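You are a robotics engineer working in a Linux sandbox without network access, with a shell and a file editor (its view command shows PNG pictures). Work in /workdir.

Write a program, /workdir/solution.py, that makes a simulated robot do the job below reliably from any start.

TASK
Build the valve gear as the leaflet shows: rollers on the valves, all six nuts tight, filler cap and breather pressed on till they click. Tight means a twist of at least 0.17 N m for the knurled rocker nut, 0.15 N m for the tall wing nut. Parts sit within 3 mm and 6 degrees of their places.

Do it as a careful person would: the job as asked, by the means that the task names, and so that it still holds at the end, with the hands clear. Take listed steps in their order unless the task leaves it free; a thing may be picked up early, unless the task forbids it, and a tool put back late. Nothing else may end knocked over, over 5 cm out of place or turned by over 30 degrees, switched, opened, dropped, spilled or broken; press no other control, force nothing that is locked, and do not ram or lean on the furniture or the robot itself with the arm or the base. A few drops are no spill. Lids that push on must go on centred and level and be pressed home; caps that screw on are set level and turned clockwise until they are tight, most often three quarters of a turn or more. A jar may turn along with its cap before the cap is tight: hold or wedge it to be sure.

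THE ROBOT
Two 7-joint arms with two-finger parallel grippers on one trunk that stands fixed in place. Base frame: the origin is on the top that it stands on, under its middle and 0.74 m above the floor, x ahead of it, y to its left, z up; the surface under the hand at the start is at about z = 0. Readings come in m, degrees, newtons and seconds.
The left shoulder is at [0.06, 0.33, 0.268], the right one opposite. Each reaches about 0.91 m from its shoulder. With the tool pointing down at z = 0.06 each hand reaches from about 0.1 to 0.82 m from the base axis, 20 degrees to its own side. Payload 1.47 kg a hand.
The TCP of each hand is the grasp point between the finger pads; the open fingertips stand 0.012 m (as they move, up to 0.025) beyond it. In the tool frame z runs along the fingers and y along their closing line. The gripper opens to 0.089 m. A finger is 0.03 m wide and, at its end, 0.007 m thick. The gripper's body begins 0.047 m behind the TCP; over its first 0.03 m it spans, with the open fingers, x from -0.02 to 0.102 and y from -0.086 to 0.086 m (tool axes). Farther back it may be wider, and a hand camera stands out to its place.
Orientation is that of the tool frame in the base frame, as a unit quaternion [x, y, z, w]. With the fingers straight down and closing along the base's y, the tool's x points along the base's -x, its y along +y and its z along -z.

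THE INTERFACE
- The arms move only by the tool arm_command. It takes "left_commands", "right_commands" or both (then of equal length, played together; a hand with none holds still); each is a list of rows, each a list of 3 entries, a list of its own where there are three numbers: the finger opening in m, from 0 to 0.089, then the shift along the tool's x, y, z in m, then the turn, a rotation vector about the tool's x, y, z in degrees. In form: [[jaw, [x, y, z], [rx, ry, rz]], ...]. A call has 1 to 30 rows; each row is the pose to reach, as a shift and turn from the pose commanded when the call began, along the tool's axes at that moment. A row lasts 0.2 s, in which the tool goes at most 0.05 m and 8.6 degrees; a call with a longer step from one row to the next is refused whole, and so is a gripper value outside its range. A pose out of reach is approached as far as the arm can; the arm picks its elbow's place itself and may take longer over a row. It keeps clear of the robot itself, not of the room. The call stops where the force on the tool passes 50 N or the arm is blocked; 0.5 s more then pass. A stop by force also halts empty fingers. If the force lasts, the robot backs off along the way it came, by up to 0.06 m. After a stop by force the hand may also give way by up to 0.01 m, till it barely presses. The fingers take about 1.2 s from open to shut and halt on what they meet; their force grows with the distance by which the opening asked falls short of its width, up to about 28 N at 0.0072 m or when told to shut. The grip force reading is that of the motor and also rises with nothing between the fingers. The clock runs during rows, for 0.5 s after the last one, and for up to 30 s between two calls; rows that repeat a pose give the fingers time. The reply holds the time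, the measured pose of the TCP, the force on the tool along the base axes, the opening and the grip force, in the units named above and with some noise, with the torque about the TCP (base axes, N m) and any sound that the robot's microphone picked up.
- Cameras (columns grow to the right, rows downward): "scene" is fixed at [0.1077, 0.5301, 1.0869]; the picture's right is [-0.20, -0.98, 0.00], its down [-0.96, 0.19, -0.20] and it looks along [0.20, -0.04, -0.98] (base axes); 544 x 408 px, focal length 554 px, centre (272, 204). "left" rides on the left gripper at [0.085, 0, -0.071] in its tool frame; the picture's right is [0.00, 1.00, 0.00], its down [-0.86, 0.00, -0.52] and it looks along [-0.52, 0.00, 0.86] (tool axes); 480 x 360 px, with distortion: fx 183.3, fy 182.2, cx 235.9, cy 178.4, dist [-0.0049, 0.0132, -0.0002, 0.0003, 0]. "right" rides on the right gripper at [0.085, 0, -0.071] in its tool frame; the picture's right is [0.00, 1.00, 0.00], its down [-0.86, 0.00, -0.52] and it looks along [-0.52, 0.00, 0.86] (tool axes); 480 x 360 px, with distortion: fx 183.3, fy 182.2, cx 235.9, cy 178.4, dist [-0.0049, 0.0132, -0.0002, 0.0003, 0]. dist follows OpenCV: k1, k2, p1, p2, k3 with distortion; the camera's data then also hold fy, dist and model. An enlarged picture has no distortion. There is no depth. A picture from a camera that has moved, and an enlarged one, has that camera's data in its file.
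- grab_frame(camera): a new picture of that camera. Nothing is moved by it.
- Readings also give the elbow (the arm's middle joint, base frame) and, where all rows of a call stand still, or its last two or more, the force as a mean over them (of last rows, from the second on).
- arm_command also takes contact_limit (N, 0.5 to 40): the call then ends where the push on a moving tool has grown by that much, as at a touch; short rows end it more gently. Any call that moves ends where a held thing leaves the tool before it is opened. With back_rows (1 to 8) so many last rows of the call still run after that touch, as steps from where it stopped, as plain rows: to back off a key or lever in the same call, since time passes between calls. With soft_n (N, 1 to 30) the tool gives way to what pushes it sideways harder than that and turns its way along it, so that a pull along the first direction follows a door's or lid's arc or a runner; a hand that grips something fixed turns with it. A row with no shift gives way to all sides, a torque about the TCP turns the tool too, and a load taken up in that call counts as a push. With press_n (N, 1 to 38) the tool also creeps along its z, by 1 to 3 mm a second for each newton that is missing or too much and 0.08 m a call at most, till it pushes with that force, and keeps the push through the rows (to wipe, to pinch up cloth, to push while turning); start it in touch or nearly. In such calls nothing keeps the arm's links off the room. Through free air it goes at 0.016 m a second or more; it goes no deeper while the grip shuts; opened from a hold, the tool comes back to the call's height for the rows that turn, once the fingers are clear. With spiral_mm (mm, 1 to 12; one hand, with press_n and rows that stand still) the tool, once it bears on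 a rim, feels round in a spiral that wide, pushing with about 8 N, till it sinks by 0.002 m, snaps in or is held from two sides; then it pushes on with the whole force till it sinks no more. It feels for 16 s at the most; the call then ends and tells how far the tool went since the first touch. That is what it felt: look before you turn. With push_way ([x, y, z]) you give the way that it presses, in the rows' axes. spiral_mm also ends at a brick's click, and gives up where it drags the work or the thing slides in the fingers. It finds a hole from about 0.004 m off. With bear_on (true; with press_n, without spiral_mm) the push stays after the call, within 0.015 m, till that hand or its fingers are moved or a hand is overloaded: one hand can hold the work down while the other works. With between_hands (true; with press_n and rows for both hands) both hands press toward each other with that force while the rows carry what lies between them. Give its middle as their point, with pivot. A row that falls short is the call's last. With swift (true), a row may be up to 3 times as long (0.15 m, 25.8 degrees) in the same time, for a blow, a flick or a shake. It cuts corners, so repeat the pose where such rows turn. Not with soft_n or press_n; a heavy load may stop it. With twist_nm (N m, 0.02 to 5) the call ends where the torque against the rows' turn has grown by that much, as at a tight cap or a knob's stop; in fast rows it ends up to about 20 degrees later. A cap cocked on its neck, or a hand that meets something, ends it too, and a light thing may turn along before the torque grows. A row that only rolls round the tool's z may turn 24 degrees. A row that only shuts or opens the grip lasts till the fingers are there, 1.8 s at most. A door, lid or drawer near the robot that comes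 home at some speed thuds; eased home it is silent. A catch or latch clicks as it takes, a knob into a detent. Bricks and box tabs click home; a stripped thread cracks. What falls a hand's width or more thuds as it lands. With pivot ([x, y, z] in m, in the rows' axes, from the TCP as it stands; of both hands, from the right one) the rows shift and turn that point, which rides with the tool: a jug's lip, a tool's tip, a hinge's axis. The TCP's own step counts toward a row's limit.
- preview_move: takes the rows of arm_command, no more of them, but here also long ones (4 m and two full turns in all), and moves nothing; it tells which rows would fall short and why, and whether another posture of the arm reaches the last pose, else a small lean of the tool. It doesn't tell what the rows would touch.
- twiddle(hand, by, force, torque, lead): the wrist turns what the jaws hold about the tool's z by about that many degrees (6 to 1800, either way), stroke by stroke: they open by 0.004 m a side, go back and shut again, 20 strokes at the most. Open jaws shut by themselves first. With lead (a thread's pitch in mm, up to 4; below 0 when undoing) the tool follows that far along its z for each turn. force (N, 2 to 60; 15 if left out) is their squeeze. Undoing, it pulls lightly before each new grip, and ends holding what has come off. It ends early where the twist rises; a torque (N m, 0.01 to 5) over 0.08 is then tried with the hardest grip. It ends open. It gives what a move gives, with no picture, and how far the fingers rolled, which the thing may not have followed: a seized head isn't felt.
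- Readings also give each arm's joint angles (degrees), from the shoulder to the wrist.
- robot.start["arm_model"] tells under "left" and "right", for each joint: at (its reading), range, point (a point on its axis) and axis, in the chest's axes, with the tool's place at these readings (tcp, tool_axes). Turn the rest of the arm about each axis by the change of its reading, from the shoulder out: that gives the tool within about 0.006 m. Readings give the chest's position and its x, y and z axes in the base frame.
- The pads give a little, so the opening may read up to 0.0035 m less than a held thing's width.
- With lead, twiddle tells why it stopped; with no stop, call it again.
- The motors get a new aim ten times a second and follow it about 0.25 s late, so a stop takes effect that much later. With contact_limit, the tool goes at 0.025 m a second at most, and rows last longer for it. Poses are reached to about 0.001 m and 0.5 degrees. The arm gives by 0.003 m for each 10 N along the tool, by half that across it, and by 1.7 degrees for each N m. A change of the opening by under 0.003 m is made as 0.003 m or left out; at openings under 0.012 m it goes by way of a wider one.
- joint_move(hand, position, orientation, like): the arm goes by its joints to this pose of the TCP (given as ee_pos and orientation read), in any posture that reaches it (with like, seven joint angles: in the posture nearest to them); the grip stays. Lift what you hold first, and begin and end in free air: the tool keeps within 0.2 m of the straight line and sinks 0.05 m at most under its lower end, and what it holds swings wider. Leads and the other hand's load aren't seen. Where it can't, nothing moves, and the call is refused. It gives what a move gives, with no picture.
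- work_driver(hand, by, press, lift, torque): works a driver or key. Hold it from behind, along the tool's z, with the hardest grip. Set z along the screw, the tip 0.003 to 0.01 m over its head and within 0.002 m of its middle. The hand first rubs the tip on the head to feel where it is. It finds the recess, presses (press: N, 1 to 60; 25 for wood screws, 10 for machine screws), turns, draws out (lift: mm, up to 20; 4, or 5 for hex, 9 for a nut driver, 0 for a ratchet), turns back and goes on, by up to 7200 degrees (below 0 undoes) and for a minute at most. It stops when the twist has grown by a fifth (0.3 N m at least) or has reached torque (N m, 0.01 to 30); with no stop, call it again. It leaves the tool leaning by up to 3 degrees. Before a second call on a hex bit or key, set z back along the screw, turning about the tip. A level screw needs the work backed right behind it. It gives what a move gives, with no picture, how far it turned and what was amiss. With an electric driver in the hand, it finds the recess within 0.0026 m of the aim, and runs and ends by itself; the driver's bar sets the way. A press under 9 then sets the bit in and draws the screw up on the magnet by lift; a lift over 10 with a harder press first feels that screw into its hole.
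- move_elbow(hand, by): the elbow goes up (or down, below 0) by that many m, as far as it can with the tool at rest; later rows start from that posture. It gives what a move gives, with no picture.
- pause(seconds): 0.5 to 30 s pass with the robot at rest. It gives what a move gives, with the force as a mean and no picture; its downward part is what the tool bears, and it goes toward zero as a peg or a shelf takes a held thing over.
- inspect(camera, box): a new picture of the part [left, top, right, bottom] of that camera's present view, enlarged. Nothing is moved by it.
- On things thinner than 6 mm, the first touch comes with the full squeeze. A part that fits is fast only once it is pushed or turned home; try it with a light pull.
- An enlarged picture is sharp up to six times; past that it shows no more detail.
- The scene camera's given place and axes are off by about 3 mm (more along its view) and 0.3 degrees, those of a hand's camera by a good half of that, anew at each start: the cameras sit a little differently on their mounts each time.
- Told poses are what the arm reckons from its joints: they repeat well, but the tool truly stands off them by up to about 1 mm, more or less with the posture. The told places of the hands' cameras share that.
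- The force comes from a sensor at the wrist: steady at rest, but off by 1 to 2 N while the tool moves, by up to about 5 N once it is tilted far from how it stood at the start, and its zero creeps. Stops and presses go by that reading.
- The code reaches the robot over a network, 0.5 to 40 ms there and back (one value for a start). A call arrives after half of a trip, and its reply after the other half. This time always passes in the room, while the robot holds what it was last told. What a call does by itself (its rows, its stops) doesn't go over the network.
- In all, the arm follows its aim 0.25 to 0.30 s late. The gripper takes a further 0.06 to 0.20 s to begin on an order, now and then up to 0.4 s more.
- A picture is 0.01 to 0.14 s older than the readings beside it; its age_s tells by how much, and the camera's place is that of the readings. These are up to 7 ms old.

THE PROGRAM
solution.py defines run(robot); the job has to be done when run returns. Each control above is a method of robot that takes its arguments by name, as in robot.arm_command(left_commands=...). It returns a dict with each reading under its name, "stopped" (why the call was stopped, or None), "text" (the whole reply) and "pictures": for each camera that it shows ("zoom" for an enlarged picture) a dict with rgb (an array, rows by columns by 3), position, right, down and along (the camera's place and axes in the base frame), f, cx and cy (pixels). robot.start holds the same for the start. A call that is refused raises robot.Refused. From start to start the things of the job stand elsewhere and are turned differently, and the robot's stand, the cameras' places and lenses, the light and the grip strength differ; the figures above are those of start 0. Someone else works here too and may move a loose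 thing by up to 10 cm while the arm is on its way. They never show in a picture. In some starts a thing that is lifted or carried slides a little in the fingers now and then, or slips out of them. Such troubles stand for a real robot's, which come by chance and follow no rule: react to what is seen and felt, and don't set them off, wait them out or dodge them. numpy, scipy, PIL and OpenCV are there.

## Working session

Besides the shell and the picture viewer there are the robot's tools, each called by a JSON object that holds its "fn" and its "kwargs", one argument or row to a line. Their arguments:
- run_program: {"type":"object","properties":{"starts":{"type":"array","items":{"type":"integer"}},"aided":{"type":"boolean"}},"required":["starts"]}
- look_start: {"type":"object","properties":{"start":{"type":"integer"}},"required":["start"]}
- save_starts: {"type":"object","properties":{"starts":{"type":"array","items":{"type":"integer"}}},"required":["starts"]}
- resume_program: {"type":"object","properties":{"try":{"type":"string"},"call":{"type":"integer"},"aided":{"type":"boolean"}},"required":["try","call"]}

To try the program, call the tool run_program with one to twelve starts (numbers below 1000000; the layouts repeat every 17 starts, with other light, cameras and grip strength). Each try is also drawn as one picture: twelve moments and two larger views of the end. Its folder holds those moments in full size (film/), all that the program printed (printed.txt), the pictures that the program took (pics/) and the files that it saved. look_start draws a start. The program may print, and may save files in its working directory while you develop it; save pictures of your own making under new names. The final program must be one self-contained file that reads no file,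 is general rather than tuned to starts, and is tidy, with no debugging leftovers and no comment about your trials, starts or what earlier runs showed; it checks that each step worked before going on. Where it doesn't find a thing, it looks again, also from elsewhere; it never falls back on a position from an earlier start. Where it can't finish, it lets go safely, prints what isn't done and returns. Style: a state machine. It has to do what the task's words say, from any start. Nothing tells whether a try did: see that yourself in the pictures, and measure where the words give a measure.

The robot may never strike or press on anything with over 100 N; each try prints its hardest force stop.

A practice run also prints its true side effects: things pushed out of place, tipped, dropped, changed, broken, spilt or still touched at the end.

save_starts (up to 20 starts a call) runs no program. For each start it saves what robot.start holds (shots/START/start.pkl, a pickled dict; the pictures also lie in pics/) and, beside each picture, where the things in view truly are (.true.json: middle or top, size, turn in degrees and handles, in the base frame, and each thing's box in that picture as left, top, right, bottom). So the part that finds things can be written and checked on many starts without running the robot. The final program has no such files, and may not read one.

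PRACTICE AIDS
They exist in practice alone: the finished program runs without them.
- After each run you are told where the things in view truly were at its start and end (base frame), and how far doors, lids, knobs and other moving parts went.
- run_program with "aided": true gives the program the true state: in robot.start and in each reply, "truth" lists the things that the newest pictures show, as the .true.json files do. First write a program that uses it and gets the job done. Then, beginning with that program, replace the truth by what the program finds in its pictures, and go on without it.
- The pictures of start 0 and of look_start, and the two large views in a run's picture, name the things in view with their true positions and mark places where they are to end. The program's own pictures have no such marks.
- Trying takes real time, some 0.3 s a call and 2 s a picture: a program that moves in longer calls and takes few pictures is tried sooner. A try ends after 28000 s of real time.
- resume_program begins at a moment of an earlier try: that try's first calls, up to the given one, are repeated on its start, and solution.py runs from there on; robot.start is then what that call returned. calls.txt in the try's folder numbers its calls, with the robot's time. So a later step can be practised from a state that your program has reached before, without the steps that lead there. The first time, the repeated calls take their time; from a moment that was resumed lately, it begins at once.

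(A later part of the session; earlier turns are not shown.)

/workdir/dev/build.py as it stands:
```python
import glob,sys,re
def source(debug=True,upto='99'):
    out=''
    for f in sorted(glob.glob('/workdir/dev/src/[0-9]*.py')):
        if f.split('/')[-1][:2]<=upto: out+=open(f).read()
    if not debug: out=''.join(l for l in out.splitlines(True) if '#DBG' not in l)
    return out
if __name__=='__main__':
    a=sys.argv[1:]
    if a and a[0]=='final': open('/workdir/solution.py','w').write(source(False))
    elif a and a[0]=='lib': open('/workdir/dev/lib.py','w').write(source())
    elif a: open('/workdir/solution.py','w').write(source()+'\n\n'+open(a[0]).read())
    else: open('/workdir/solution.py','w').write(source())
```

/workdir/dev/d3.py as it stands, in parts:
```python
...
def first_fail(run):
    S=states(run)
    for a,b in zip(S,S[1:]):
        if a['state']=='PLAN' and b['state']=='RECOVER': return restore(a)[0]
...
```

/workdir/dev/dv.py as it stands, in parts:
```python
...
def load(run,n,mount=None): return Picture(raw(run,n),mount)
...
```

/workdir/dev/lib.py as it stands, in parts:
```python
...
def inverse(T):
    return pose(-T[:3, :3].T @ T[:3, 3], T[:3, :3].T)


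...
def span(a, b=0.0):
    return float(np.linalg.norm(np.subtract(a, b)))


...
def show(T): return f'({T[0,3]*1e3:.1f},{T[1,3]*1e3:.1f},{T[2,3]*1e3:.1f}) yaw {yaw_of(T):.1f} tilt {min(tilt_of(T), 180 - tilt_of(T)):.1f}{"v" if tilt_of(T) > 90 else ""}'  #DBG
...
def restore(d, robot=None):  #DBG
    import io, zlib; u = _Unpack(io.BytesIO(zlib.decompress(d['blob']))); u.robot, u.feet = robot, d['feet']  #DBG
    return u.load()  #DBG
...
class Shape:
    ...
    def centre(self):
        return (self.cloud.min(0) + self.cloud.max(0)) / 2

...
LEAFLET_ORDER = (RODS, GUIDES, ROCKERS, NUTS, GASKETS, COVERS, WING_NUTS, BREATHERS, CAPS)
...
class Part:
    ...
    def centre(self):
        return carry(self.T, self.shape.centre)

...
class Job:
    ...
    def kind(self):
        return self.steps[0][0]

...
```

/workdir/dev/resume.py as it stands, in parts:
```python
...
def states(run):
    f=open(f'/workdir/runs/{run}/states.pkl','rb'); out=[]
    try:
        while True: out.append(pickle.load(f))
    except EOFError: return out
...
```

```bash
cd /workdir && cat dev/src/40_vision.py dev/src/47_search.py
```

```text
# ---------------------------------------------------------------- pictures

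class Picture:
    """A picture of the hand camera, with the tool's pose and opening; `mount` corrects the told camera frame."""

    def __init__(self, data, tool, width, mount):
        self.rgb = np.asarray(data["rgb"], np.uint8)
        u, _, vt = np.linalg.svd(np.array([data["right"], data["down"], data["along"]], float).T)
        self.told = pose(carry(tool, CAMERA[:3, 3]), u @ vt)
        self.T, self.hand = self.told @ mount, gripper(round(width / MM)).at(tool)
        self.f = np.array([data["f"], data.get("fy", data["f"])], float)
        self.middle = np.array([data["cx"], data["cy"]], float) - 0.5
        self.dist = data.get("dist")
        self.size, self.spreads = np.array(self.rgb.shape[1::-1]), {}

    @property
    def eye(self):
        return self.T[:3, 3]

    def project(self, points):
        v = (np.asarray(points) - self.eye) @ self.T[:3, :3]
        xy = v[..., :2] / np.maximum(v[..., 2:], 1e-3)
        if self.dist is not None:
            r2 = np.minimum((xy ** 2).sum(-1, keepdims=True), 4.0)
            xy = xy * (1 + r2 * (self.dist[0] + r2 * self.dist[1]))
        return xy * self.f + self.middle

    def ray(self, pixel):
        return unit(self.T[:3, :3] @ np.append((np.asarray(pixel) - self.middle) / self.f, 1))

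    def on_level(self, pixel, height):
        """The point at that height which a pixel shows."""
        ray = self.ray(pixel)
        return self.eye + ray * (height - self.eye[2]) / min(ray[2], -0.05)

    def inside(self, pixels, border=3):
        return ((pixels >= border) & (pixels <= self.size - 1 - border)).all(-1)

    def scale(self, point):
        """Pixels to the metre at that point."""
        return self.f[0] / max((point - self.eye) @ self.T[:3, 2], 0.02)

    def blockers(self, others):
        return self.hand if others is None else others + self.hand

    @cached_property
    def tones(self):
        """The picture on a logarithmic scale, on which edges count alike in light and in shade."""
        return np.log(cv2.GaussianBlur(self.rgb.astype(np.float32), (0, 0), 0.9) + 18)

    @cached_property
    def tints(self):
        """How well each pixel suits each colour, from 0 to 1; colours are judged against the bench's green."""
        r, g, b = cv2.split(np.log(cv2.GaussianBlur(self.rgb.astype(np.float32), (0, 0), 1.0) + 8))
        hues = np.dstack([r - g, g - b, (r + g + b) / 3])
        bare = (r - g < 0.06) & (g - b > 0.15) & (g - b < 0.5) & (2 * g - r - b > 0.24) & (g > 3.8)
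        hues = hues - (np.median(hues[bare], 0) if bare.sum() > 3000 else BENCH_GREEN)
        local = cv2.blur(cv2.blur(np.dstack([hues * bare[..., None], bare]), (61, 61)), (61, 61))
        warm, yellow, light = cv2.split(hues - local[..., :3] / (local[..., 3:] + 0.03))
        green = (ramp(yellow - warm, -0.22, -0.12) * ramp(yellow, 0.22, 0.12) * ramp(light, -1.4, -1.0)
                 * ramp(light, 0.4, 0.25))
        grey = (1 - green) * ramp(yellow, 0.25, 0.1) * ramp(warm, 0.5, 0.35)
        golden = ramp(yellow, 0.12, 0.25) * ramp(yellow - 1.3 * warm, -0.05, 0.1)
        dark, bright = grey * ramp(light, 0.3, 0.1), ramp(light, 0.15, 0.3)
        return {"green": green, "steel": grey, "dark": dark, "black": dark, "cream": grey * ramp(light, -0.1, 0.2),
                "gold": np.maximum(golden, 0.35 + 0.5 * bright - 0.35 * dark), "yellow": golden,
                "blue": grey * ramp(yellow, 0.1, -0.35), "red": ramp(warm - yellow, 0.3, 0.6),
                "cork": ramp(warm, 0.17, 0.27) * ramp(yellow - 0.45 * warm, -0.12, 0.0) * (1 - golden)}

    @cached_property
    def ridges(self):
        """Thin lines along the edges, as two channels that hold twice the edge's direction."""
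        gx, gy = (cv2.Sobel(self.tones, cv2.CV_32F, dx, 1 - dx, scale=0.125) for dx in (1, 0))
        xx, yy, xy = (gx * gx).sum(2), (gy * gy).sum(2), (gx * gy).sum(2)
        power, way = xx + yy, 0.5 * np.arctan2(2 * xy, xx - yy)
        here = np.dstack(np.meshgrid(*map(np.arange, self.size)))
        across = np.dstack([np.cos(way), np.sin(way)])
        crest = (power >= sample(power, here + across)) & (power > sample(power, here - across))
        weight = crest * np.abs(across).max(2) / (power + EDGE_CONTRAST ** 2)
        return np.dstack([(xx - yy) * weight, 2 * xy * weight]).astype(np.float32)

    def spread_ridges(self, sigma):
        sigma = max(0.8, round(sigma * 2) / 2)
        if sigma not in self.spreads:
            blurred = cv2.GaussianBlur(self.ridges, (0, 0), sigma) * np.float32(2.6 * sigma)
            self.spreads[sigma] = blurred / np.maximum(1, np.linalg.norm(blurred, axis=2, keepdims=True))
        return self.spreads[sigma]

    def outline(self, shape, T, others=None):
        """The shape's visible edge points, their pixels and the edges' normals in the picture."""
        points, tangents = shape.edges_seen(T, self.eye, self.blockers(others))
        pixels = self.project(points)
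        along = self.project(points + 0.1 * MM * tangents) - pixels
        keep = self.inside(pixels) & (np.linalg.norm(along, axis=1) > 0.02 * MM * self.scale(T[:3, 3]))
        return points[keep], pixels[keep], unit(along[keep]) @ np.array([[0, 1], [-1, 0]])

    def edges_across(self, pixels, normals, tolerance):
        """For each pixel, the offset along its normal of the likeliest edge, and a weight from 0 to 1."""
        n = int(np.clip(np.ceil(2.5 * tolerance) + 2, 4, 30))
        offsets = np.arange(-n, n + 1) * max(1.0, 2.5 * tolerance / (n - 2))
        line = pixels[:, None] + offsets[:, None] * normals[:, None]
        aside = 1.5 * normals[:, None, ::-1] * (1, -1)
        left, middle, right = (sample(self.tones, line + k * aside) for k in (-1, 0, 1))
        profile = (left + middle + right) / 3
        across = np.linalg.norm(profile[:, 2:] - profile[:, :-2], axis=2) / (offsets[2] - offsets[0])
        along = np.linalg.norm(right - left, axis=2)[:, 2:-2] / 3
        before, peak, after = across[:, :-2], across[:, 1:-1], across[:, 2:]
        where = offsets[2:-2] + (offsets[1] - offsets[0]) * np.clip(
            0.5 * (before - after) / np.minimum(before - 2 * peak + after, -1e-9), -0.5, 0.5)
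        strength = (peak >= before) & (peak > after)
        strength = strength * peak ** 2 / (peak ** 2 + EDGE_CONTRAST ** 2 + 3 * along ** 2)
        merit = strength * (peak + 1e-9) ** 0.25 * np.exp(-0.5 * (where / tolerance) ** 2)
        best = np.arange(len(pixels)), merit.argmax(1)
        return where[best], strength[best] * np.exp(-0.5 * (where[best] / tolerance) ** 2)


EDGE_CONTRAST = 0.04
BENCH_GREEN = np.float32([-0.03, 0.31, 4.7])


def ramp(value, zero, one):
    return np.clip((value - zero) / (one - zero), 0, 1)


def sample(image, pixels):
    at = np.asarray(pixels, np.float32)
    return cv2.remap(image, at[..., 0], at[..., 1], cv2.INTER_LINEAR, borderMode=cv2.BORDER_REPLICATE)


# ---------------------------------------------------------------- fitting a shape to pictures

def edge_equations(picture, shape, T, others, tolerance):
    """Normal equations for a small move of the shape about its centre."""
    centre = carry(T, shape.centre)
    points, pixels, normals = picture.outline(shape, T, others)
    if len(points) < 6:
        return np.zeros((6, 6)), np.zeros(6)
    scale = picture.scale(centre)
    offsets, weights = picture.edges_across(pixels, normals, max(tolerance * scale, 0.9))
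    slope = np.stack([((picture.project(points + 1e-5 * a) - pixels) * normals).sum(1) for a in (X, Y, Z)], 1) / 1e-5
    J = np.hstack([slope, np.cross(points - centre, slope)])
    noise = max(0.5, 0.2 * MM * scale) ** 2 * max(1.0, len(points) / 40)
    return (J.T * weights) @ J / noise, (J.T * weights) @ offsets / noise


def stiffness(slack, axes=np.eye(3)):
    """The weight of a belief that a pose is right to within slack (3 lengths in mm, 3 angles) along some axes."""
    B = np.kron(np.eye(2), axes[:3, :3])
    return B @ np.diag(1 / np.append(np.array(slack[:3]) * MM, np.radians(slack[3:])) ** 2) @ B.T


def difference(T, start, shape):
    return np.append(carry(T, shape.centre) - carry(start, shape.centre), np.radians(spin_of(T @ inverse(start))))


def refine(pictures, shape, T, belief, others=None, prior=None, tolerances=(1.5, 1.0, 0.7, 0.5, 0.35, 0.35)):
    """Moves the shape from T till its edges lie on those in the pictures, looking ever less far (mm) for them."""
    prior = T if prior is None else prior
    for tolerance in tolerances:
        A, b = (sum(v) for v in zip(*(edge_equations(p, shape, T, others, tolerance * MM) for p in pictures)))
        T = nudge(T, np.linalg.solve(A + belief, b - belief @ difference(T, prior, shape)), carry(T, shape.centre))
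    return T


def box_of_shifts(reach, step, axes=np.eye(3)):
    """A grid of shifts out to reach (three lengths, mm) along some axes."""
    ranges = [np.arange(-int(r / step), int(r / step) + 1) * step * MM for r in reach]
    return np.stack(np.meshgrid(*ranges), -1).reshape(-1, 3) @ axes[:3, :3].T


STAY = np.zeros((1, 3))


def edge_lengths(pixels, normals, every, width):
    """The length of edge (pixels) that every so many points stand for; edges that coincide are counted once."""
    at = (pixels / width).astype(np.float32)
    ways = np.column_stack([normals[:, 0] ** 2 - normals[:, 1] ** 2, 2 * normals[:, 0] * normals[:, 1]]).astype(np.float32)
    apart = (at[::every] ** 2).sum(1)[:, None] + (at ** 2).sum(1) - 2 * at[::every] @ at.T
    crowd = (np.maximum(0, 1 - apart) * np.maximum(0, ways[::every] @ ways.T)).sum(1)
    return every * width * 4 / 3 / crowd, ways[::every]


def edge_scores(picture, shape, T, shifts, blur, others):
    """For each shift of the shape, the length of its edges that lie on the picture's; and the length in view."""
    centre = carry(T, shape.centre)
    _, pixels, normals = picture.outline(shape, T, others)
    if not len(pixels):
        return np.zeros(len(shifts)), 0
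    every, scale = max(1, len(pixels) // 140), picture.scale(centre)
    lengths, ways = edge_lengths(pixels, normals, every, max(1.4 * shape.step, 1.6 * blur) * scale)
    moves = picture.project(centre + shifts) - picture.project(centre)
    found = sample(picture.spread_ridges(blur * scale), moves[:, None] + pixels[::every])
    return found.reshape(len(shifts), -1) @ (ways * lengths[:, None]).ravel() / scale, lengths.sum() / scale


def edges_found(picture, shape, T, others):
    """The length of the shape's edges that lie closely on the picture's, and the length in view."""
    _, pixels, normals = picture.outline(shape, T, others)
    if not len(pixels):
        return 0.0, 0.0
    scale = picture.scale(carry(T, shape.centre))
    lengths = edge_lengths(pixels, normals, 1, 1.4 * shape.step * scale)[0] / scale
    return picture.edges_across(pixels, normals, max(0.9, 0.5 * MM * scale))[1] @ lengths, lengths.sum()


def tint_scores(picture, shape, T, shifts, others):
    """For each shift of the shape, the area of its skin that has the right colour; and the area in view."""
    centre = carry(T, shape.centre)
    points, colours, weights = shape.skin_seen(T, picture.eye, picture.blockers(others))
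    pixels = picture.project(points)
    weights = weights * picture.inside(pixels) * (1.4 * shape.step) ** 2
    every = max(1, len(points) // (100 if len(shifts) > 1 else 2000))
    moves, scores = picture.project(centre + shifts) - picture.project(centre), np.zeros(len(shifts))
    for colour in set(colours[::every]):
        which = np.nonzero(colours[::every] == colour)[0] * every
        scores += sample(picture.tints[colour], moves[:, None] + pixels[which]) @ weights[which]
    return scores * weights.sum() / max(weights[::every].sum(), 1e-12), weights.sum()


def merit(edges, length, tint, area):
    """How much a shape explains of a picture, in millimetres of edge."""
    return (edges - 0.25 * length) / MM + 0.25 * (tint - 0.5 * area) / MM ** 2


def merits(pictures, shape, T, shifts, blur, others):
    return sum(merit(*edge_scores(p, shape, T, shifts, blur * MM, others), *tint_scores(p, shape, T, shifts, others))
               for p in pictures)


def slide(pictures, shape, T, shifts, blur, others=None):
    """T moved by whichever of the shifts suits the edges best."""
    scores = sum(edge_scores(p, shape, T, shifts, blur * MM, others)[0] for p in pictures)
    return pose(shifts[np.argmax(scores)]) @ T


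def calibrate(pictures, station):
    """Fits the head's pose and the error in the camera's mounting to pictures of the head from several sides."""
    prior = shift(*station[:2, 3]) @ turn(Z, yaw_of(station))
    A, b = np.zeros((12, 12)), np.zeros(12)
    A[:6, :6], A[6:, 6:] = stiffness((50, 50, 0.5, 0.15, 0.15, 5)), stiffness((1.7, 1.7, 1.7, 0.2, 0.2, 0.2))
    for picture in pictures:
        T = slide([picture], HEAD, station, box_of_shifts((7, 7, 0), 1), 1.2)
        T = refine([picture], HEAD, T, stiffness((5, 5, 3, 0.3, 0.3, 1)))
        measured = edge_equations(picture, HEAD, T, None, 0.4 * MM)[0]
        weight = np.linalg.inv(np.linalg.inv(measured + np.eye(6)) + np.linalg.inv(stiffness((0.6,) * 3 + (0.1,) * 3)))
        R, arm = picture.told[:3, :3], carry(T, HEAD.centre) - picture.eye
        J = np.hstack([np.eye(6), -np.block([[R, np.cross(R.T, arm).T], [np.zeros((3, 3)), R]])])
        A, b = A + J.T @ weight @ J, b + J.T @ weight @ difference(T, prior, HEAD)
        say('  head view', picture.name, show(T))  #DBG
    answer = np.linalg.solve(A, b)
    return nudge(prior, answer[:6], carry(prior, HEAD.centre)), nudge(pose(), answer[6:], np.zeros(3))


# ---------------------------------------------------------------- finding things in pictures

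def sweep(picture, patches, places):
    """The likeliest poses, over some places and all headings, of patches: points that should be bright in an image."""
    guesses = []
    for yaw in range(-180, 180, 10):
        scores = 0
        for points, image in patches:
            pixels = picture.project(places[:, None] + carry(turn(Z, yaw), points))
            scores = scores + (sample(image, pixels) * picture.inside(pixels)).mean(1) / len(patches)
        guesses.append((scores.max(), pose(places[scores.argmax()]) @ turn(Z, yaw)))
    return sorted(guesses, key=lambda guess: -guess[0])


def find_station(picture):
    """The station's pose in a wide picture, or None: first by its light and dark plates, then by their edges."""
    pattern = np.array([(x, y, 1) for x in (-0.8, 0, 0.8) for y in (-0.8, -0.3, 0.3, 0.8)])
    patches = [(carry(plate.T, pattern * plate.half), picture.tints[plate.colour])
               for plate in (HEAD.list[2], HOLDER.list[0], TRAY.list[0])]
    beside = [(x, y, 0) for x in (-0.09, 0.09) for y in np.arange(-0.3, 0.31, 0.1)]
    guesses = sweep(picture, patches + [(beside, picture.tints["green"])], box_of_shifts((240, 560, 0), 10) + (0.36, 0.2, 0))
    shifts, found = box_of_shifts((24, 24, 0), 3), []
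    for _, guess in guesses[:3]:
        for T in (guess @ turn(Z, d) for d in (-4, -2, 0, 2, 4)):
            scores = merits([picture], STATION, T, shifts, 3, None)
            found.append((scores.max(), pose(shifts[scores.argmax()]) @ T))
    fit = Fit.of([picture], STATION, max(found, key=lambda f: f[0])[1], stiffness((5, 5, 1, 0.2, 0.2, 2)), None,
                 tolerances=(3, 2, 1.5, 1.5))
    say('station', fit)  #DBG
    return fit.T if fit.edges > 0.3 and fit.tint > 0.6 else None


def centred(shape, turned, centre):
    return pose(centre - turned[:3, :3] @ shape.centre, turned[:3, :3])


def headings(kind, rest):
    """A way of lying, in steps round the vertical."""
    if kind.is_round and abs(rest[2, 2]) > 0.5:
        return [rest]
    step = min(15.0, np.degrees(5 * MM / kind.shape.reach))
    return [turn(Z, yaw) @ rest for yaw in np.arange(0, 180 if len(kind.twins) > 1 else 360, step)]


def about_centre(shape, T, vector):
    return nudge(T, np.append(np.zeros(3), np.radians(vector)), carry(T, shape.centre))


def best_shifts(pictures, shape, poses, shifts, blur, others, count):
    """The best few of the poses, each moved by the shift that suits it."""
    found = []
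    for T in poses:
        scores = merits(pictures, shape, T, shifts, blur, others)
        found.append((scores.max(), pose(shifts[scores.argmax()]) @ T))
    return [T for _, T in sorted(found, key=lambda f: -f[0])[:count]]


@dataclass
class Fit:
    """A pose of a shape, with how much it explains and the shares of its edges and colour that are there."""
    T: np.ndarray
    merit: float
    edges: float
    tint: float

    @staticmethod
    def at(pictures, shape, T, others):
        edges, length, tint, area = np.sum([(*edges_found(p, shape, T, others), scores[0], area) for p in pictures
                                            for scores, area in [tint_scores(p, shape, T, STAY, others)]], 0)
        return Fit(T, merit(edges, length, tint, area), edges / max(length, 0.04), tint / max(area, 5e-5))

    @staticmethod
    def of(pictures, shape, T, belief, others, **options):
        return Fit.at(pictures, shape, refine(pictures, shape, T, belief, others, **options), others)

    def clarity(self, kind):
        """How plainly a part of this kind shows: above 1 it is there."""
        return min(self.edges / kind.plain, self.tint / 0.45)

    def __repr__(self): return f'<{show(self.T)} m{self.merit:.0f} e{self.edges:.2f} t{self.tint:.2f}>'  #DBG


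def best_of(fits):
    return max(fits, key=lambda fit: fit.merit)


def rough_fit(picture, kind, pixel, reach, bench, others):
    """The best pose of a part that lies flat about where a pixel of one picture points."""
    step, shape, poses = max(2.0, reach / 7), kind.shape, []
    for rest in kind.rests:
        lying = [bench.resting(shape, turned, picture, pixel) for turned in headings(kind, rest)]
        poses += best_shifts([picture], shape, lying, box_of_shifts((reach, reach, 0), step), 0.7 * step, others, 2)
    belief = stiffness((4, 4, 1 + 0.05 * shape.reach / MM, 3, 3, 8))
    return best_of(Fit.of([picture], shape, T, belief, others, tolerances=(2, 1.5, 1, 0.8)) for T in poses)


def full_fit(pictures, kind, centre, bench, others):
    """The best pose of a part near a point, whichever way it lies or leans, from pictures of several sides."""
    shape, fits = kind.shape, []
    for rest in kind.rests:
        poses = [centred(shape, turned, centre) for turned in headings(kind, rest)]
        poses = best_shifts(pictures, shape, poses, box_of_shifts((7.5, 7.5, 7.5), 2.5), 1.7, others, 3)
        if kind is ROCKERS:
            poses = [poses[0], about_centre(shape, poses[0], 180 * Z)]
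        for T in poses:
            leaning = [about_centre(shape, T, spin(Z * way) @ X * lean) for lean in kind.leans for way in range(0, 360, 45)]
            fits += [Fit.of(pictures, shape, start, stiffness((5, 5, 5, 12, 12, 12)), others, tolerances=(2, 1.4, 1, 0.7))
                     for start in [T] + best_shifts(pictures, shape, leaning, box_of_shifts((3, 3, 3), 1.5), 1, others, 2)]
    return polished(pictures, shape, [fit.T for fit in sorted(fits, key=lambda fit: -fit.merit)[:3]], bench, others)


def polished(pictures, shape, poses, bench, others):
    """The best close fit from some poses; lying squarely on the floor is preferred where it explains as much."""
    free = best_of(Fit.of(pictures, shape, T, stiffness((5, 5, 5, 12, 12, 12)), others,
                          tolerances=(1, 0.7, 0.5, 0.5, 0.4)) for T in poses)
    flat = Fit.of(pictures, shape, bench.levelled(shape, free.T), stiffness((2, 2, 0.5, 0.3, 0.3, 3)), others,
                  tolerances=(1, 0.6, 0.4, 0.4))
    return flat if flat.merit > 0.94 * free.merit else free


def silhouette(picture, solids, grown=0.0):
    """The polygons that some solids cover in a picture."""
    around = np.radians(np.arange(15, 360, 30))
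    ring = np.column_stack([np.cos(around), np.sin(around), 0 * around])
    for frame, half, radius in zip(solids.frames, solids.half, solids.radius):
        rim = np.sign(ring) * (half - radius) + (radius + grown) * ring
        points = carry(frame, np.vstack([rim + (half[2] + grown) * Z, rim - (half[2] + grown) * Z]))
        points = points[(points - picture.eye) @ picture.T[:3, 2] > 0.01]
        yield cv2.convexHull(np.clip(picture.project(points), -9000, 9000).astype(np.int32)) if len(points) else None


def unexplained(picture, bench):
    """The pixels that show neither the bench top nor anything known on it."""
    odd = 1 - picture.tints["green"]
    for shape in (RACK, TRAY, HOLDER):
        for solid, polygon in zip(shape.list, silhouette(picture, shape.solids.at(bench.station))):
            if polygon is not None:
                inside = cv2.fillConvexPoly(np.zeros(odd.shape, np.uint8), polygon, 1) > 0
                own = picture.tints["steel" if solid.colour == "cream" else solid.colour]
                odd[inside] = np.minimum(1 - picture.tints["green"], 1 - own)[inside]
    known = sum((part.shape.solids.at(part.T) for part in bench.parts if part.is_sure),
                bench.robot.solids + (LEAFLET.solids + HEAD.solids).at(bench.station) + picture.hand)
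    odd = (odd > 0.5).astype(np.uint8)
    for polygon in silhouette(picture, known, 2.5 * MM):
        if polygon is not None:
            cv2.fillConvexPoly(odd, polygon, 0)
    return odd


def blobs(picture, mask, thinnest):
    """The middle pixel and the diagonal (mm) of each blob in a mask that is no thinner than so many millimetres."""
    size = 2 * int(thinnest * MM * picture.f[0] / picture.eye[2] / 2) + 1
    mask = cv2.morphologyEx(mask, cv2.MORPH_OPEN, cv2.getStructuringElement(cv2.MORPH_ELLIPSE, (size, size)))
    for contour in cv2.findContours(mask, cv2.RETR_EXTERNAL, cv2.CHAIN_APPROX_SIMPLE)[0]:
        middle, sides, _ = cv2.minAreaRect(contour)
        if picture.inside(contour[:, 0], 1).all():
            yield np.array(middle), span(sides) / picture.scale(picture.on_level(middle, 0.01)) / MM


def rings_on_plates(picture, bench):
    """Pixels at which a nut's outline shows on or beside the dark plates, where its colour does not stand out."""
    shifts, others = box_of_shifts((24, 24, 0), 1.5), bench.solids(*bench.unsure())
    for x, y in itertools.product(np.arange(-0.06, 0.22, 0.045), np.arange(-0.3, 0.32, 0.045)):
        centre = carry(bench.station, (x, y, 0))
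        T = pose(centre + min(bench.floor(centre), 0.022) * Z)
        if picture.inside(picture.project(T[:3, 3]), -20):
            scores, length = edge_scores(picture, NUT, T, shifts, 1.0 * MM, None)
            top = carry(T, (0, 0, 0.015)) + shifts[scores.argmax()]
            if length > 0.04 and scores.max() > 0.4 * length and not others.hide(top[None], picture.eye)[0]:
                yield picture.project(top - 0.0075 * Z)


def sightings(picture, bench, kinds):
    """Yields what a picture shows besides known things: a pixel, a length (mm) and the kinds that it may be."""
    odd, small = unexplained(picture, bench), [kind for kind in kinds if kind.is_small]
    places = carry(bench.station, box_of_shifts((330, 400, 0), 10))
    places = places[bench.covers(places) & picture.inside(picture.project(places))]
    for kind in (kind for kind in kinds if not kind.is_small):
        points, normals, colours, _ = kind.shape.skin
        points = points[(normals[:, 2] > 0.9) & (colours == kind.tint)]
        image = cv2.blur(odd * picture.tints[kind.tint], (5, 5))
        if len(places) and image.sum() > 100:
            score, T = sweep(picture, [(points[::len(points) // 50] + 0.005 * Z, image)], places)[0]
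            if score > 0.4:
                yield picture.project(carry(T, kind.shape.centre)), 2 * kind.shape.reach / MM + 16, [kind]
    for pixel, length in blobs(picture, odd, 5):
        if 16 < length < 140:
            yield pixel, length, [kind for kind in small if length > kind.shape.reach / MM]
    if NUTS in kinds:
        for pixel in rings_on_plates(picture, bench):
            yield pixel, 2 * NUT.reach / MM, [NUTS]


def grounded(picture, shape, fit, bench, others):
    """The fit moved along the line of sight till the shape rests on the floor: one picture tells little of distance."""
    T = bench.resting(shape, fit.T, picture, picture.project(carry(fit.T, shape.centre)))
    if -2 * MM < fit.T[2, 3] - T[2, 3] < 6 * MM:
        return fit
    return Fit.of([picture], shape, T, stiffness((4, 4, 1.5, 5, 5, 8)), others, tolerances=(1.2, 0.8, 0.6))


def recognised(pictures, kinds, point, length, bench, others):
    """The part, of one of these kinds, that explains best a thing of some length (mm) at a point."""
    pixel, fits = pictures[0].project(point), {}
    for kind in kinds:
        reach = 6 + min(20.0, abs(length / 2 - kind.shape.reach / MM))
        fits[kind] = rough_fit(pictures[0], kind, pixel, reach, bench, others)
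    ranked = sorted(kinds, key=lambda kind: -fits[kind].merit)
    if len(pictures) > 1 or ranked[0].is_small and fits[ranked[0]].clarity(ranked[0]) < 1.3:
        fits = {kind: full_fit(pictures, kind, carry(fits[kind].T, kind.shape.centre), bench, others)
                for kind in ranked[:1 + 2 * len(pictures)] if fits[kind].tint > 0.25 or kind is ranked[0]}
    if len(pictures) == 1:
        fits = {kind: grounded(pictures[0], kind.shape, fit, bench, others) for kind, fit in fits.items()}
    kind = max(fits, key=lambda kind: fits[kind].merit)
    say('   recognised', [p.name for p in pictures], round(length), kind.name, fits[kind], *(f'{k.name[-5:]}:{f.merit:.0f}' for k, f in fits.items()))  #DBG
    return Part(kind, tidied(kind, fits[kind].T), fits[kind].clarity(kind))
```

```bash
cd /workdir && cat dev/d3.py dev/resume.py dev/tr.sh dev/dv.py dev/ed.py; cat py; nproc; free -g; ls dev
```

```text
from dv import *
from resume import states
import sys
def first_fail(run):
    S=states(run)
    for a,b in zip(S,S[1:]):
        if a['state']=='PLAN' and b['state']=='RECOVER': return restore(a)[0]
def diag(job):
    arm,bench,part=job.arm,job.bench,job.part; kind=part.kind; obs=bench.obstacles(part)
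    print(kind.name,show(part.T),'station',show(inverse(bench.station)@part.T),'r',round(span(part.centre[:2],bench.feet[0][:2]),3),'to_seat',job.to_seat,'beside',[(o.kind.name,o.measured) for o in bench.neighbours(part,0.03)])
    G=[g for g in grasps(kind) if (part.T[2]@g.G[:,2])<-np.cos(np.radians(STEEPEST))]
    st=[]
    for g in G:
        tool=part.T@g.G; s=stance(tool,g.width,-tool[:3,2],obs,(6,3.5,2))
        if s: s.grasp=g; st.append(s)
    ok=easiest(arm,st,lambda s:[s.T@shift(z=-BACK_OFF),s.T]) if st else []
    spots=free_spots(bench,part,part.centre)
    print('  grasps',len(G),'stances',len(st),Counter((s.grasp.pitch,round(s.grasp.width*1e3)) for s in st).most_common(9),'postures',len(ok),'spots',np.round(spots,2).tolist())
    t=time.time(); n=[bool(at_rest(arm,part,s.grasp.G,s.grasp.width,[UPRIGHT],spots[:1],obs)) for s in ok[:30]]
    print('  rest ok',sum(n),'of',len(n),f'{time.time()-t:.1f}s')
if __name__=='__main__':
  for s in sys.argv[1:]:
    print('==',s); diag(first_fail(s))
"""resume.py RUN TIME [STATE] [extra.py]: builds solution.py to go on from the checkpoint at that time"""
import sys,pickle,base64,os
sys.path.insert(0,'/workdir/dev'); import build
def states(run):
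    f=open(f'/workdir/runs/{run}/states.pkl','rb'); out=[]
    try:
        while True: out.append(pickle.load(f))
    except EOFError: return out
if __name__=='__main__':
    run,t=sys.argv[1],float(sys.argv[2]); rest=sys.argv[3:]
    extra=''.join(open(a).read() for a in rest if a.endswith('.py')); names=[a for a in rest if not a.endswith('.py')]
    d=min((d for d in states(run) if not names or d['state']==names[0]),key=lambda d:abs(d['t']-t))
    calls=[l.split() for l in open(f'/workdir/runs/{run}/calls.txt') if l[0].isdigit()]
    n=[c for c in calls if float(c[1])<=d['t']+0.051][-1]
    code=f'''

def run(robot):
    import base64
    job, state = restore(_pickle.loads(base64.b64decode({base64.b64encode(pickle.dumps(d))!r})), robot)
    job.arm.read(robot.start)
    if 'prepare' in globals(): state = prepare(job, state)
    job.run(state)
'''
    open('/workdir/solution.py','w').write(build.source()+code+'\n\n'+extra)
    print(d['t'],d['state'],d['steps'],'-> call',n)
#!/bin/bash
# troubles of a batch: tr.sh NNN
for d in /workdir/runs/$1_*; do echo "== $(basename $d) $(tail -1 $d/log.txt | cut -c1-40)"; grep -n "TROUBLE" $d/log.txt | awk -F: '{n=$1; $1=""; if ($0==p) c++; else { if (p!="") print f":"p" x"c; p=$0; c=1; f=n}} END {if (p!="") print f":"p" x"c}' | sed 's/TROUBLE //' | cut -c1-${3:-130} | head -${2:-6}; done
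import sys,json,glob,pickle,time
sys.path.insert(0,'/workdir/dev')
import build
exec(compile(build.source(),'/workdir/dev/lib.py','exec'))
open('/workdir/dev/lib.py','w').write(build.source())
from PIL import Image
np.set_printoptions(precision=4,suppress=True,linewidth=170)
def rundir(run): return glob.glob(f'/workdir/runs/{run:03d}_*')[0]
def raw(run,n):
    f=glob.glob(f'{rundir(run)}/pics/{n:03d}_*.png')[0]
    d=json.load(open(f[:-4]+'.json')); d['rgb']=np.array(Image.open(f).convert('RGB')); return d
def load(run,n,mount=None): return Picture(raw(run,n),mount)
def overlay(p,items,k=2,gain=1,crop=None,others=None):
    im=p.rgb if gain==1 else (255*(p.rgb/255.)**(1/gain)).astype(np.uint8)
    im=cv2.resize(im,None,fx=k,fy=k,interpolation=cv2.INTER_CUBIC); allp=[]
    for j,(s,T) in enumerate(items):
        _,px,n=p.outline(s,T,others); allp.append(px)
        for u in (px+0.5)*k-0.5: cv2.circle(im,tuple(np.round(u*16).astype(int).tolist()),14,[(0,255,255),(255,0,255),(0,255,0)][j%3],-1,cv2.LINE_AA,4)
    if crop is not None and len(np.vstack(allp)):
        a=np.vstack(allp); lo=np.maximum(0,(a.min(0)-crop)*k).astype(int); hi=((a.max(0)+crop)*k).astype(int); im=im[lo[1]:hi[1],lo[0]:hi[0]]
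    return im
def save(ims,cols=1,out='/workdir/v/a.png',cell=None,labels=None):
    if cell: ims=[cv2.resize(i,None,fx=min(cell[0]/i.shape[1],cell[1]/i.shape[0]),fy=min(cell[0]/i.shape[1],cell[1]/i.shape[0]),interpolation=cv2.INTER_AREA) for i in ims]
    h=max(i.shape[0] for i in ims); w=max(i.shape[1] for i in ims); cols=min(cols,len(ims))
    M=np.zeros((h*((len(ims)+cols-1)//cols),w*cols,3),np.uint8)
    for k,i in enumerate(ims):
        M[(k//cols)*h:(k//cols)*h+i.shape[0],(k%cols)*w:(k%cols)*w+i.shape[1]]=i
        if labels: cv2.putText(M,str(labels[k]),((k%cols)*w+3,(k//cols)*h+13),cv2.FONT_HERSHEY_SIMPLEX,0.42,(0,255,255),1,cv2.LINE_AA)
    Image.fromarray(M).save(out)
def say(*a): print(*a)
TR=pickle.load(open('/workdir/dev/truth.pkl','rb'))
class Run:
    def __init__(s,name):
        s.d=f'/workdir/runs/{name}'; s.start=int(name.split('start')[-1]); s.meta={}
        for l in open(s.d+'/pictures.txt'): m=eval(l); s.meta[m['n']]=m
        s.log=open(s.d+'/log.txt').read().split('\n'); s.mount=None; s.H=shift(*TR[s.start%17]['H'],0)
        if os.path.exists(s.d+'/cal.pkl'): s.H,s.mount=pickle.load(open(s.d+'/cal.pkl','rb'))
    def pic(s,n):
        f=glob.glob(f'{s.d}/pics/{n:03d}_*.png')[0]; d=json.load(open(f[:-4]+'.json')); d['rgb']=np.array(Image.open(f).convert('RGB')); m=s.meta[n]
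        p=Picture(d,np.array(m['tool']),m['width'],np.array(m['mount']) if s.mount is None else s.mount); p.name=n; p.tool=np.array(m['tool']); p.truth=m.get('truth'); p.width=m['width']; return p
    def heads(s): return [s.pic(int(l.split()[1])) for l in s.log if l.startswith('head ')]
    def survey(s): return [s.pic(int(l.split()[1])) for l in s.log if l[:1].isdigit()]
    def closes(s,name=''):
        for l in s.log:
            if l.startswith('close') and name in l:
                c=np.array(eval('['+l.split('[')[1])); ns=eval('['+l.split('[')[2]); nm=l[6:l.index('[')-1]
                th=[x for x in s.things() if x['name']==nm and span(x['centre'],c)<0.003]
                yield nm,c,(th[0] if th else None),[s.pic(n) for n in ns]
    def things(s): return pickle.load(open(s.d+'/things.pkl','rb'))
    def bench(s):
        b=Bench([np.array([0.06,0.33,0]),np.array([0.06,-0.33,0])]); b.station=s.H; return b
import os
D13=[f'013_start{s}' for s in (18,19,20,21,22,23,24,25,26,28,30,33)]
def edit(p,*pairs):
    p='/workdir/dev/src/'+p; s=open(p).read()
    for a,b in pairs:
        assert s.count(a)==1,(p,a,s.count(a)); s=s.replace(a,b)
    open(p,'w').write(s)
def between(p,start,end,new):
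    p='/workdir/dev/src/'+p; s=open(p).read()
    assert s.count(start)==1,(p,start,s.count(start))
    i=s.index(start); j=s.index(end,i+1) if end else len(s)
    open(p,'w').write(s[:i]+new+s[j:])
#!/bin/bash
rm -f /workdir/v/a.png
PYTHONPATH=/workdir/dev:$PYTHONPATH exec python3 "$@"
2
               total        used        free      shared  buff/cache   available
Mem:               3           0           3           0           0           3
Swap:              0           0           0
__pycache__
base.py
both.sh
build.py
calib0.py
calib1.py
colours.pkl
d1.py
d2.py
d3.py
d4.py
d5.py
d6.py
d7.py
dv.py
e1.py
e2.py
e3.py
e_close.py
e_rivals.py
e_score.py
e_spot.py
ed.py
flip.py
geo.py
ih.py
k12.npy
kin.py
lg.sh
lib.py
mont.py
probe.pkl
resume.py
src
t.py
t1.py
t2.py
t3.py
t_survey.py
tr.sh
truth.pkl
vt.py
x1.py
```

```bash
cd /workdir && sed -n 262,320p runs/022_start38/log.txt | cut -c1-230; cp -r dev/src dev/src_022
```

```text
  third view 406 <(48.7,591.1,-0.1) yaw -103.8 tilt 0.4 m189 e0.76 t0.48>
573 cpu72 PLAN 10 knurled nut
  plan seat (48.5,591.0,30.9) yaw -118.8 tilt 0.4v pitch 0 open 0.034 0.4
573 cpu73 PICK 10 knurled nut
  pre-grasp 409 <(48.7,591.3,-0.2) yaw -103.8 tilt 0.4 m91 e0.75 t0.80> [-0.   0.2 -0.1]
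  gripped 0.0228 [-0.6  0.1  0.7] [-0.1 -0.2  0. ]
  true [-0.2  0.4 -0. ] yaw -9 tilt 0/0.4
  hold 415 <(49.5,592.0,54.3) yaw -103.9 tilt 0.3 m80 e0.73 t0.71> [-0.4 -0.   0.3] [0.  0.2 0. ] <(50.0,592.7,53.1) yaw -103.9 tilt 1.3 m87 e0.76 t0.74> [-1.2 -0.1  1.5] [0.1 1.6 0. ]
585 cpu73 FIT 10 knurled nut
  swing (49.0,591.4,85.6) yaw -118.8 tilt 0.5v [-98. -28.   7. 169.   6.  38. 144.] -> (240.0,381.9,195.6) yaw -119.9 tilt 0.2v [-78. -88.  40. 162.  41. 102. 174.] 1
TROUBLE FIT the arm fell short by 0.040 m: None
591 cpu74 RECOVER 10 knurled nut
  holding 0.0228  (219.5,435.9,219.1) yaw -120.2 tilt 1.4v
592 cpu74 FIT 10 knurled nut
TROUBLE FIT the arm fell short by 0.062 m: None
593 cpu74 RECOVER 10 knurled nut
  holding 0.0228  (219.5,435.9,219.1) yaw -120.2 tilt 1.4v
594 cpu74 FIT 10 knurled nut
TROUBLE FIT the arm fell short by 0.062 m: None
595 cpu74 RECOVER 10 knurled nut
  holding 0.0228  (219.5,435.9,219.1) yaw -120.2 tilt 1.4v
596 cpu74 LAY_DOWN 10 knurled nut
  laid (400.6,443.0,-0.4) yaw -179.9 tilt 0.0 [-0.4  0.2  1.6]
606 cpu74 CHOOSE 10 knurled nut
606 cpu74 MEASURE 10 knurled nut
  examined knurled nut [442, 444] <(301.1,441.5,1.5) yaw 26.5 tilt 9.8 m144 e0.77 t0.58> from (302.4,443.1,1.3) yaw -8.6 tilt 7.5
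  third view 446 <(301.6,442.2,1.4) yaw 9.7 tilt 8.1 m228 e0.80 t0.58>
614 cpu76 PLAN 10 knurled nut
TROUBLE PLAN no grasp reaches the knurled nut
614 cpu87 RECOVER 10 knurled nut
628 cpu87 CHOOSE 10 knurled nut
628 cpu87 MEASURE 10 knurled nut
  examined knurled nut [450, 452] <(322.4,724.3,10.7) yaw 90.5 tilt 89.6 m135 e0.70 t0.73> from (322.5,724.9,12.5) yaw -179.8 tilt 87.5v
  third view 454 <(322.3,724.7,10.3) yaw -2.4 tilt 89.7 m232 e0.69 t0.79>
636 cpu88 PLAN 10 knurled nut
  plan move (341.6,724.8,30.1) yaw -179.8 tilt 44.7v pitch -45 open 0.034 3.1
636 cpu89 PICK 10 knurled nut
  pre-grasp 457 <(322.1,724.6,10.3) yaw -0.1 tilt 89.7 m75 e0.76 t0.64> [-0.2 -0.2  0. ]
  gripped 0.022 [-1.   0.3  0.3] [ 0.1  0.4 -0.3]
  true [ 0.8 -0.2  0.8] yaw -180 tilt 90/89.7
  hold 463 <(323.0,724.1,66.5) yaw 12.3 tilt 89.7 m82 e0.85 t0.92> [ 0.1 -0.1 -0.4] [ 0.   0.  -0.1] <(323.0,724.1,67.2) yaw 122.1 tilt 90.0v m82 e0.84 t0.92> [ 0.6 -0.1 -0.9] [ 0.1  0.3 -0.2]
648 cpu89 LAY_DOWN 10 knurled nut
  laid (97.4,722.3,3.6) yaw 0.0 tilt 24.0 [-0.1  0.   0.2]
658 cpu90 CHOOSE 10 knurled nut
658 cpu90 MEASURE 10 knurled nut
  examined knurled nut [469, 472] <(96.0,722.8,0.5) yaw -8.1 tilt 3.9 m161 e0.80 t0.61> from (97.4,722.3,3.6) yaw 0.0 tilt 24.0
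  third view 474 <(96.2,722.4,0.4) yaw -59.3 tilt 0.3 m230 e0.79 t0.60>
665 cpu91 PLAN 10 knurled nut
  plan seat (96.2,722.6,31.4) yaw -149.3 tilt 0.3v pitch 0 open 0.034 0.1
665 cpu91 PICK 10 knurled nut
  pre-grasp 477 <(96.1,722.0,0.5) yaw -59.2 tilt 0.3 m92 e0.73 t0.84> [-0.2 -0.4  0. ]
  gripped 0.0224 [-0.5  0.1  1. ] [0.1 0.6 0.6]
  true [ 0.2  0.7 -0.7] yaw -166 tilt 0/0.3
  hold 483 <(96.4,722.3,55.0) yaw -59.3 tilt 0.2 m75 e0.72 t0.67> [-0.5 -0.3  0.2] [-0.1  0.1  0. ] <(97.1,722.9,54.2) yaw -59.2 tilt 2.1 m74 e0.74 t0.65> [-1.5 -0.1  1. ] [-1.2 -1.9 -0.2]
676 cpu91 FIT 10 knurled nut
TROUBLE FIT the arm fell short by 0.067 m: None
680 cpu92 RECOVER 10 knurled nut
  holding 0.0224  (215.3,442.5,177.3) yaw -125.1 tilt 0.1v
682 cpu92 FIT 10 knurled nut
```

```bash
cd /workdir && cat dev/build.py; cat > dev/d8.py <<'E'
from d3 import *
import pickle
out={}
for s in (34,35,36,37,38,39,40,41,42,43,45):
    job=first_fail(f'022_start{s}')
    b=job.bench; p=job.part
    out[s]=dict(q=job.arm.q,T=job.arm.T,station=b.station,feet=b.feet,parts=[(LEAFLET_ORDER.index(o.kind),o.T,o.fitted,o.measured) for o in b.parts],i=b.parts.index(p),steps=len(job.steps),chain=job.arm.chain.__dict__)
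    print(s,p.kind.name,show(inverse(b.station)@p.T),round(span(p.centre[:2],b.feet[0][:2]),3))
pickle.dump(out,open('/workdir/dev/fails022.pkl','wb'))
# all PLAN states as plain data
al=[]
for s in range(34,46):
    for d in states(f'022_start{s}'):
        if d['state']=='PLAN':
            job=restore(d)[0]; b=job.bench
            al.append(dict(s=s,t=d['t'],q=job.arm.q,T=job.arm.T,station=b.station,feet=b.feet,parts=[(LEAFLET_ORDER.index(o.kind),o.T,o.fitted,o.measured) for o in b.parts],i=b.parts.index(job.part),steps=len(job.steps),chain=job.arm.chain.__dict__,to_seat=job.to_seat))
pickle.dump(al,open('/workdir/dev/plans022.pkl','wb')); print(len(al))
E
./py dev/d8.py
```

```text
import glob,sys,re
def source(debug=True,upto='99'):
    out=''
    for f in sorted(glob.glob('/workdir/dev/src/[0-9]*.py')):
        if f.split('/')[-1][:2]<=upto: out+=open(f).read()
    if not debug: out=''.join(l for l in out.splitlines(True) if '#DBG' not in l)
    return out
if __name__=='__main__':
    a=sys.argv[1:]
    if a and a[0]=='final': open('/workdir/solution.py','w').write(source(False))
    elif a and a[0]=='lib': open('/workdir/dev/lib.py','w').write(source())
    elif a: open('/workdir/solution.py','w').write(source()+'\n\n'+open(a[0]).read())
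    else: open('/workdir/solution.py','w').write(source())
34 rocker (-107.5,269.5,17.8) yaw -98.4 tilt 4.7v 0.448
35 pushrod guide (-155.8,-148.6,-0.5) yaw 173.9 tilt 0.1 0.115
36 knurled nut (-73.2,293.0,-0.0) yaw 15.6 tilt 0.3 0.107
37 gasket (-199.7,280.3,-1.5) yaw 29.9 tilt 0.1 0.444
38 knurled nut (61.1,-0.3,1.1) yaw -13.1 tilt 8.1 0.267
39 rocker (-63.2,29.1,2.7) yaw 70.6 tilt 16.8 0.197
40 pushrod guide (-106.0,-88.1,-0.0) yaw 51.6 tilt 0.3 0.129
41 rocker (-20.4,134.2,18.7) yaw 1.7 tilt 14.9v 0.289
42 pushrod guide (-136.0,-30.6,-1.4) yaw 102.8 tilt 0.2 0.117
43 pushrod guide (85.4,75.5,-0.5) yaw 17.2 tilt 0.1 0.392
45 pushrod guide (76.5,-50.1,-0.8) yaw 151.8 tilt 0.2 0.259
301
```

```bash
cd /workdir && awk '$1>=584 && $1<=597' runs/022_start38/trace.txt | cut -c1-520; awk '$1>=675 && $1<=684' runs/022_start38/trace.txt | cut -c1-520; grep -c "" runs/022_start38/trace.txt; python3 -c "
import pickle,glob
d=pickle.load(open(glob.glob('/workdir/shots/4/start.pkl')[0],'rb')); print(d['arm_model']['left']['range'])"
```

```text
584.1 616 l n10 {'contact_limit': 12} (48.7,592.0,60.6) yaw -118.8 tilt 0.5v w0.0228 F[-0.4, 0.2, 0.1] T[-0.02, -0.06, 0.01] q[-98, -22, 7, 170, 6, 31, 144] 
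585.1 617 l n2  (49.0,591.4,85.6) yaw -118.8 tilt 0.5v w0.0228 F[-0.8, 0.3, 0.4] T[-0.04, -0.12, 0.0] q[-98, -28, 7, 169, 6, 38, 144] 
587.3 620 l n4  (48.9,591.3,200.5) yaw -118.8 tilt 0.5v w0.0228 F[-0.5, 0.0, -0.3] T[-0.01, -0.08, -0.01] q[-98, -43, 5, 157, 4, 65, 145] 
588.7 622 l n0 joint_move [-85. -73.  28. 160.  29.  90. 164.] (206.7,459.3,224.5) yaw -120.2 tilt 2.2v w0.0228 F[-1.0, -0.2, 0.3] T[0.03, -0.14, 0.0] q[-85, -73, 28, 160, 29, 90, 164] 
589.8 623 l n2  (219.3,435.6,218.7) yaw -120.2 tilt 1.4v w0.0228 F[-0.7, 0.0, 0.0] T[0.01, -0.1, 0.01] q[-74, -73, 27, 162, 27, 89, 174] 
590.6 624 l n2  (219.5,435.9,219.1) yaw -120.2 tilt 1.4v w0.0228 F[-0.8, 0.0, -0.1] T[0.0, -0.12, 0.01] q[-74, -73, 27, 162, 27, 89, 174] 
591.6 625 l n2  (219.5,435.9,219.1) yaw -120.2 tilt 1.4v w0.0228 F[-0.7, 0.0, 0.2] T[0.01, -0.09, 0.01] q[-74, -73, 27, 162, 27, 89, 174] 
592.6 626 l n4  (219.5,435.9,219.1) yaw -120.2 tilt 1.4v w0.0228 F[-0.6, 0.0, 0.0] T[0.0, -0.08, 0.01] q[-74, -73, 27, 162, 27, 89, 174] 
593.6 626 l n2  (219.5,435.9,219.1) yaw -120.2 tilt 1.4v w0.0228 F[-0.7, -0.1, 0.0] T[0.01, -0.1, 0.01] q[-74, -73, 27, 162, 27, 89, 174] 
594.6 627 l n4  (219.5,435.9,219.1) yaw -120.2 tilt 1.4v w0.0228 F[-0.7, 0.2, 0.1] T[-0.03, -0.1, 0.0] q[-74, -73, 27, 162, 27, 89, 174] 
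595.5 628 l n2  (219.5,435.9,219.1) yaw -120.2 tilt 1.4v w0.0228 F[-0.7, 0.1, 0.1] T[-0.01, -0.1, 0.01] q[-74, -73, 27, 162, 27, 89, 174] 
675.6 705 l n10 {'contact_limit': 12} (96.0,722.5,61.3) yaw -149.3 tilt 0.1v w0.0224 F[-0.4, 0.5, 0.4] T[-0.08, -0.06, -0.01] q[-116, 4, 31, 144, -4, 32, 129] 
676.5 706 l n2  (96.1,722.5,86.8) yaw -149.4 tilt 0.1v w0.0224 F[-0.2, 0.3, 0.0] T[-0.05, -0.04, 0.0] q[-116, 0, 31, 143, 0, 37, 126] 
680.4 712 l n12  (215.2,442.1,177.2) yaw -125.1 tilt 0.1v w0.0224 F[-0.7, 0.1, 0.4] T[-0.02, -0.13, -0.01] q[-64, -68, 25, 168, 24, 78, 176] 
681.4 713 l n2  (215.3,442.5,177.3) yaw -125.1 tilt 0.1v w0.0224 F[-0.6, 0.1, 0.4] T[-0.03, -0.1, -0.01] q[-65, -68, 26, 168, 24, 78, 175] 
682.3 714 l n13 {'contact_limit': 12} (215.0,442.5,179.4) yaw -125.1 tilt 0.3v w0.0224 F[-0.9, -0.1, 0.0] T[0.02, -0.14, -0.01] q[-65, -68, 25, 168, 24, 79, 175] 
683.3 715 l n4  (214.9,442.4,179.2) yaw -125.2 tilt 0.3v w0.0224 F[-0.6, 0.0, -0.1] T[0.0, -0.1, -0.01] q[-65, -68, 25, 168, 24, 79, 175] 
356
[[-175.0, 175.0], [-116.0, 118.0], [-175.0, 175.0], [-3.0, 181.0], [-175.0, 175.0], [-95.0, 178.0], [-175.0, 175.0]]
```

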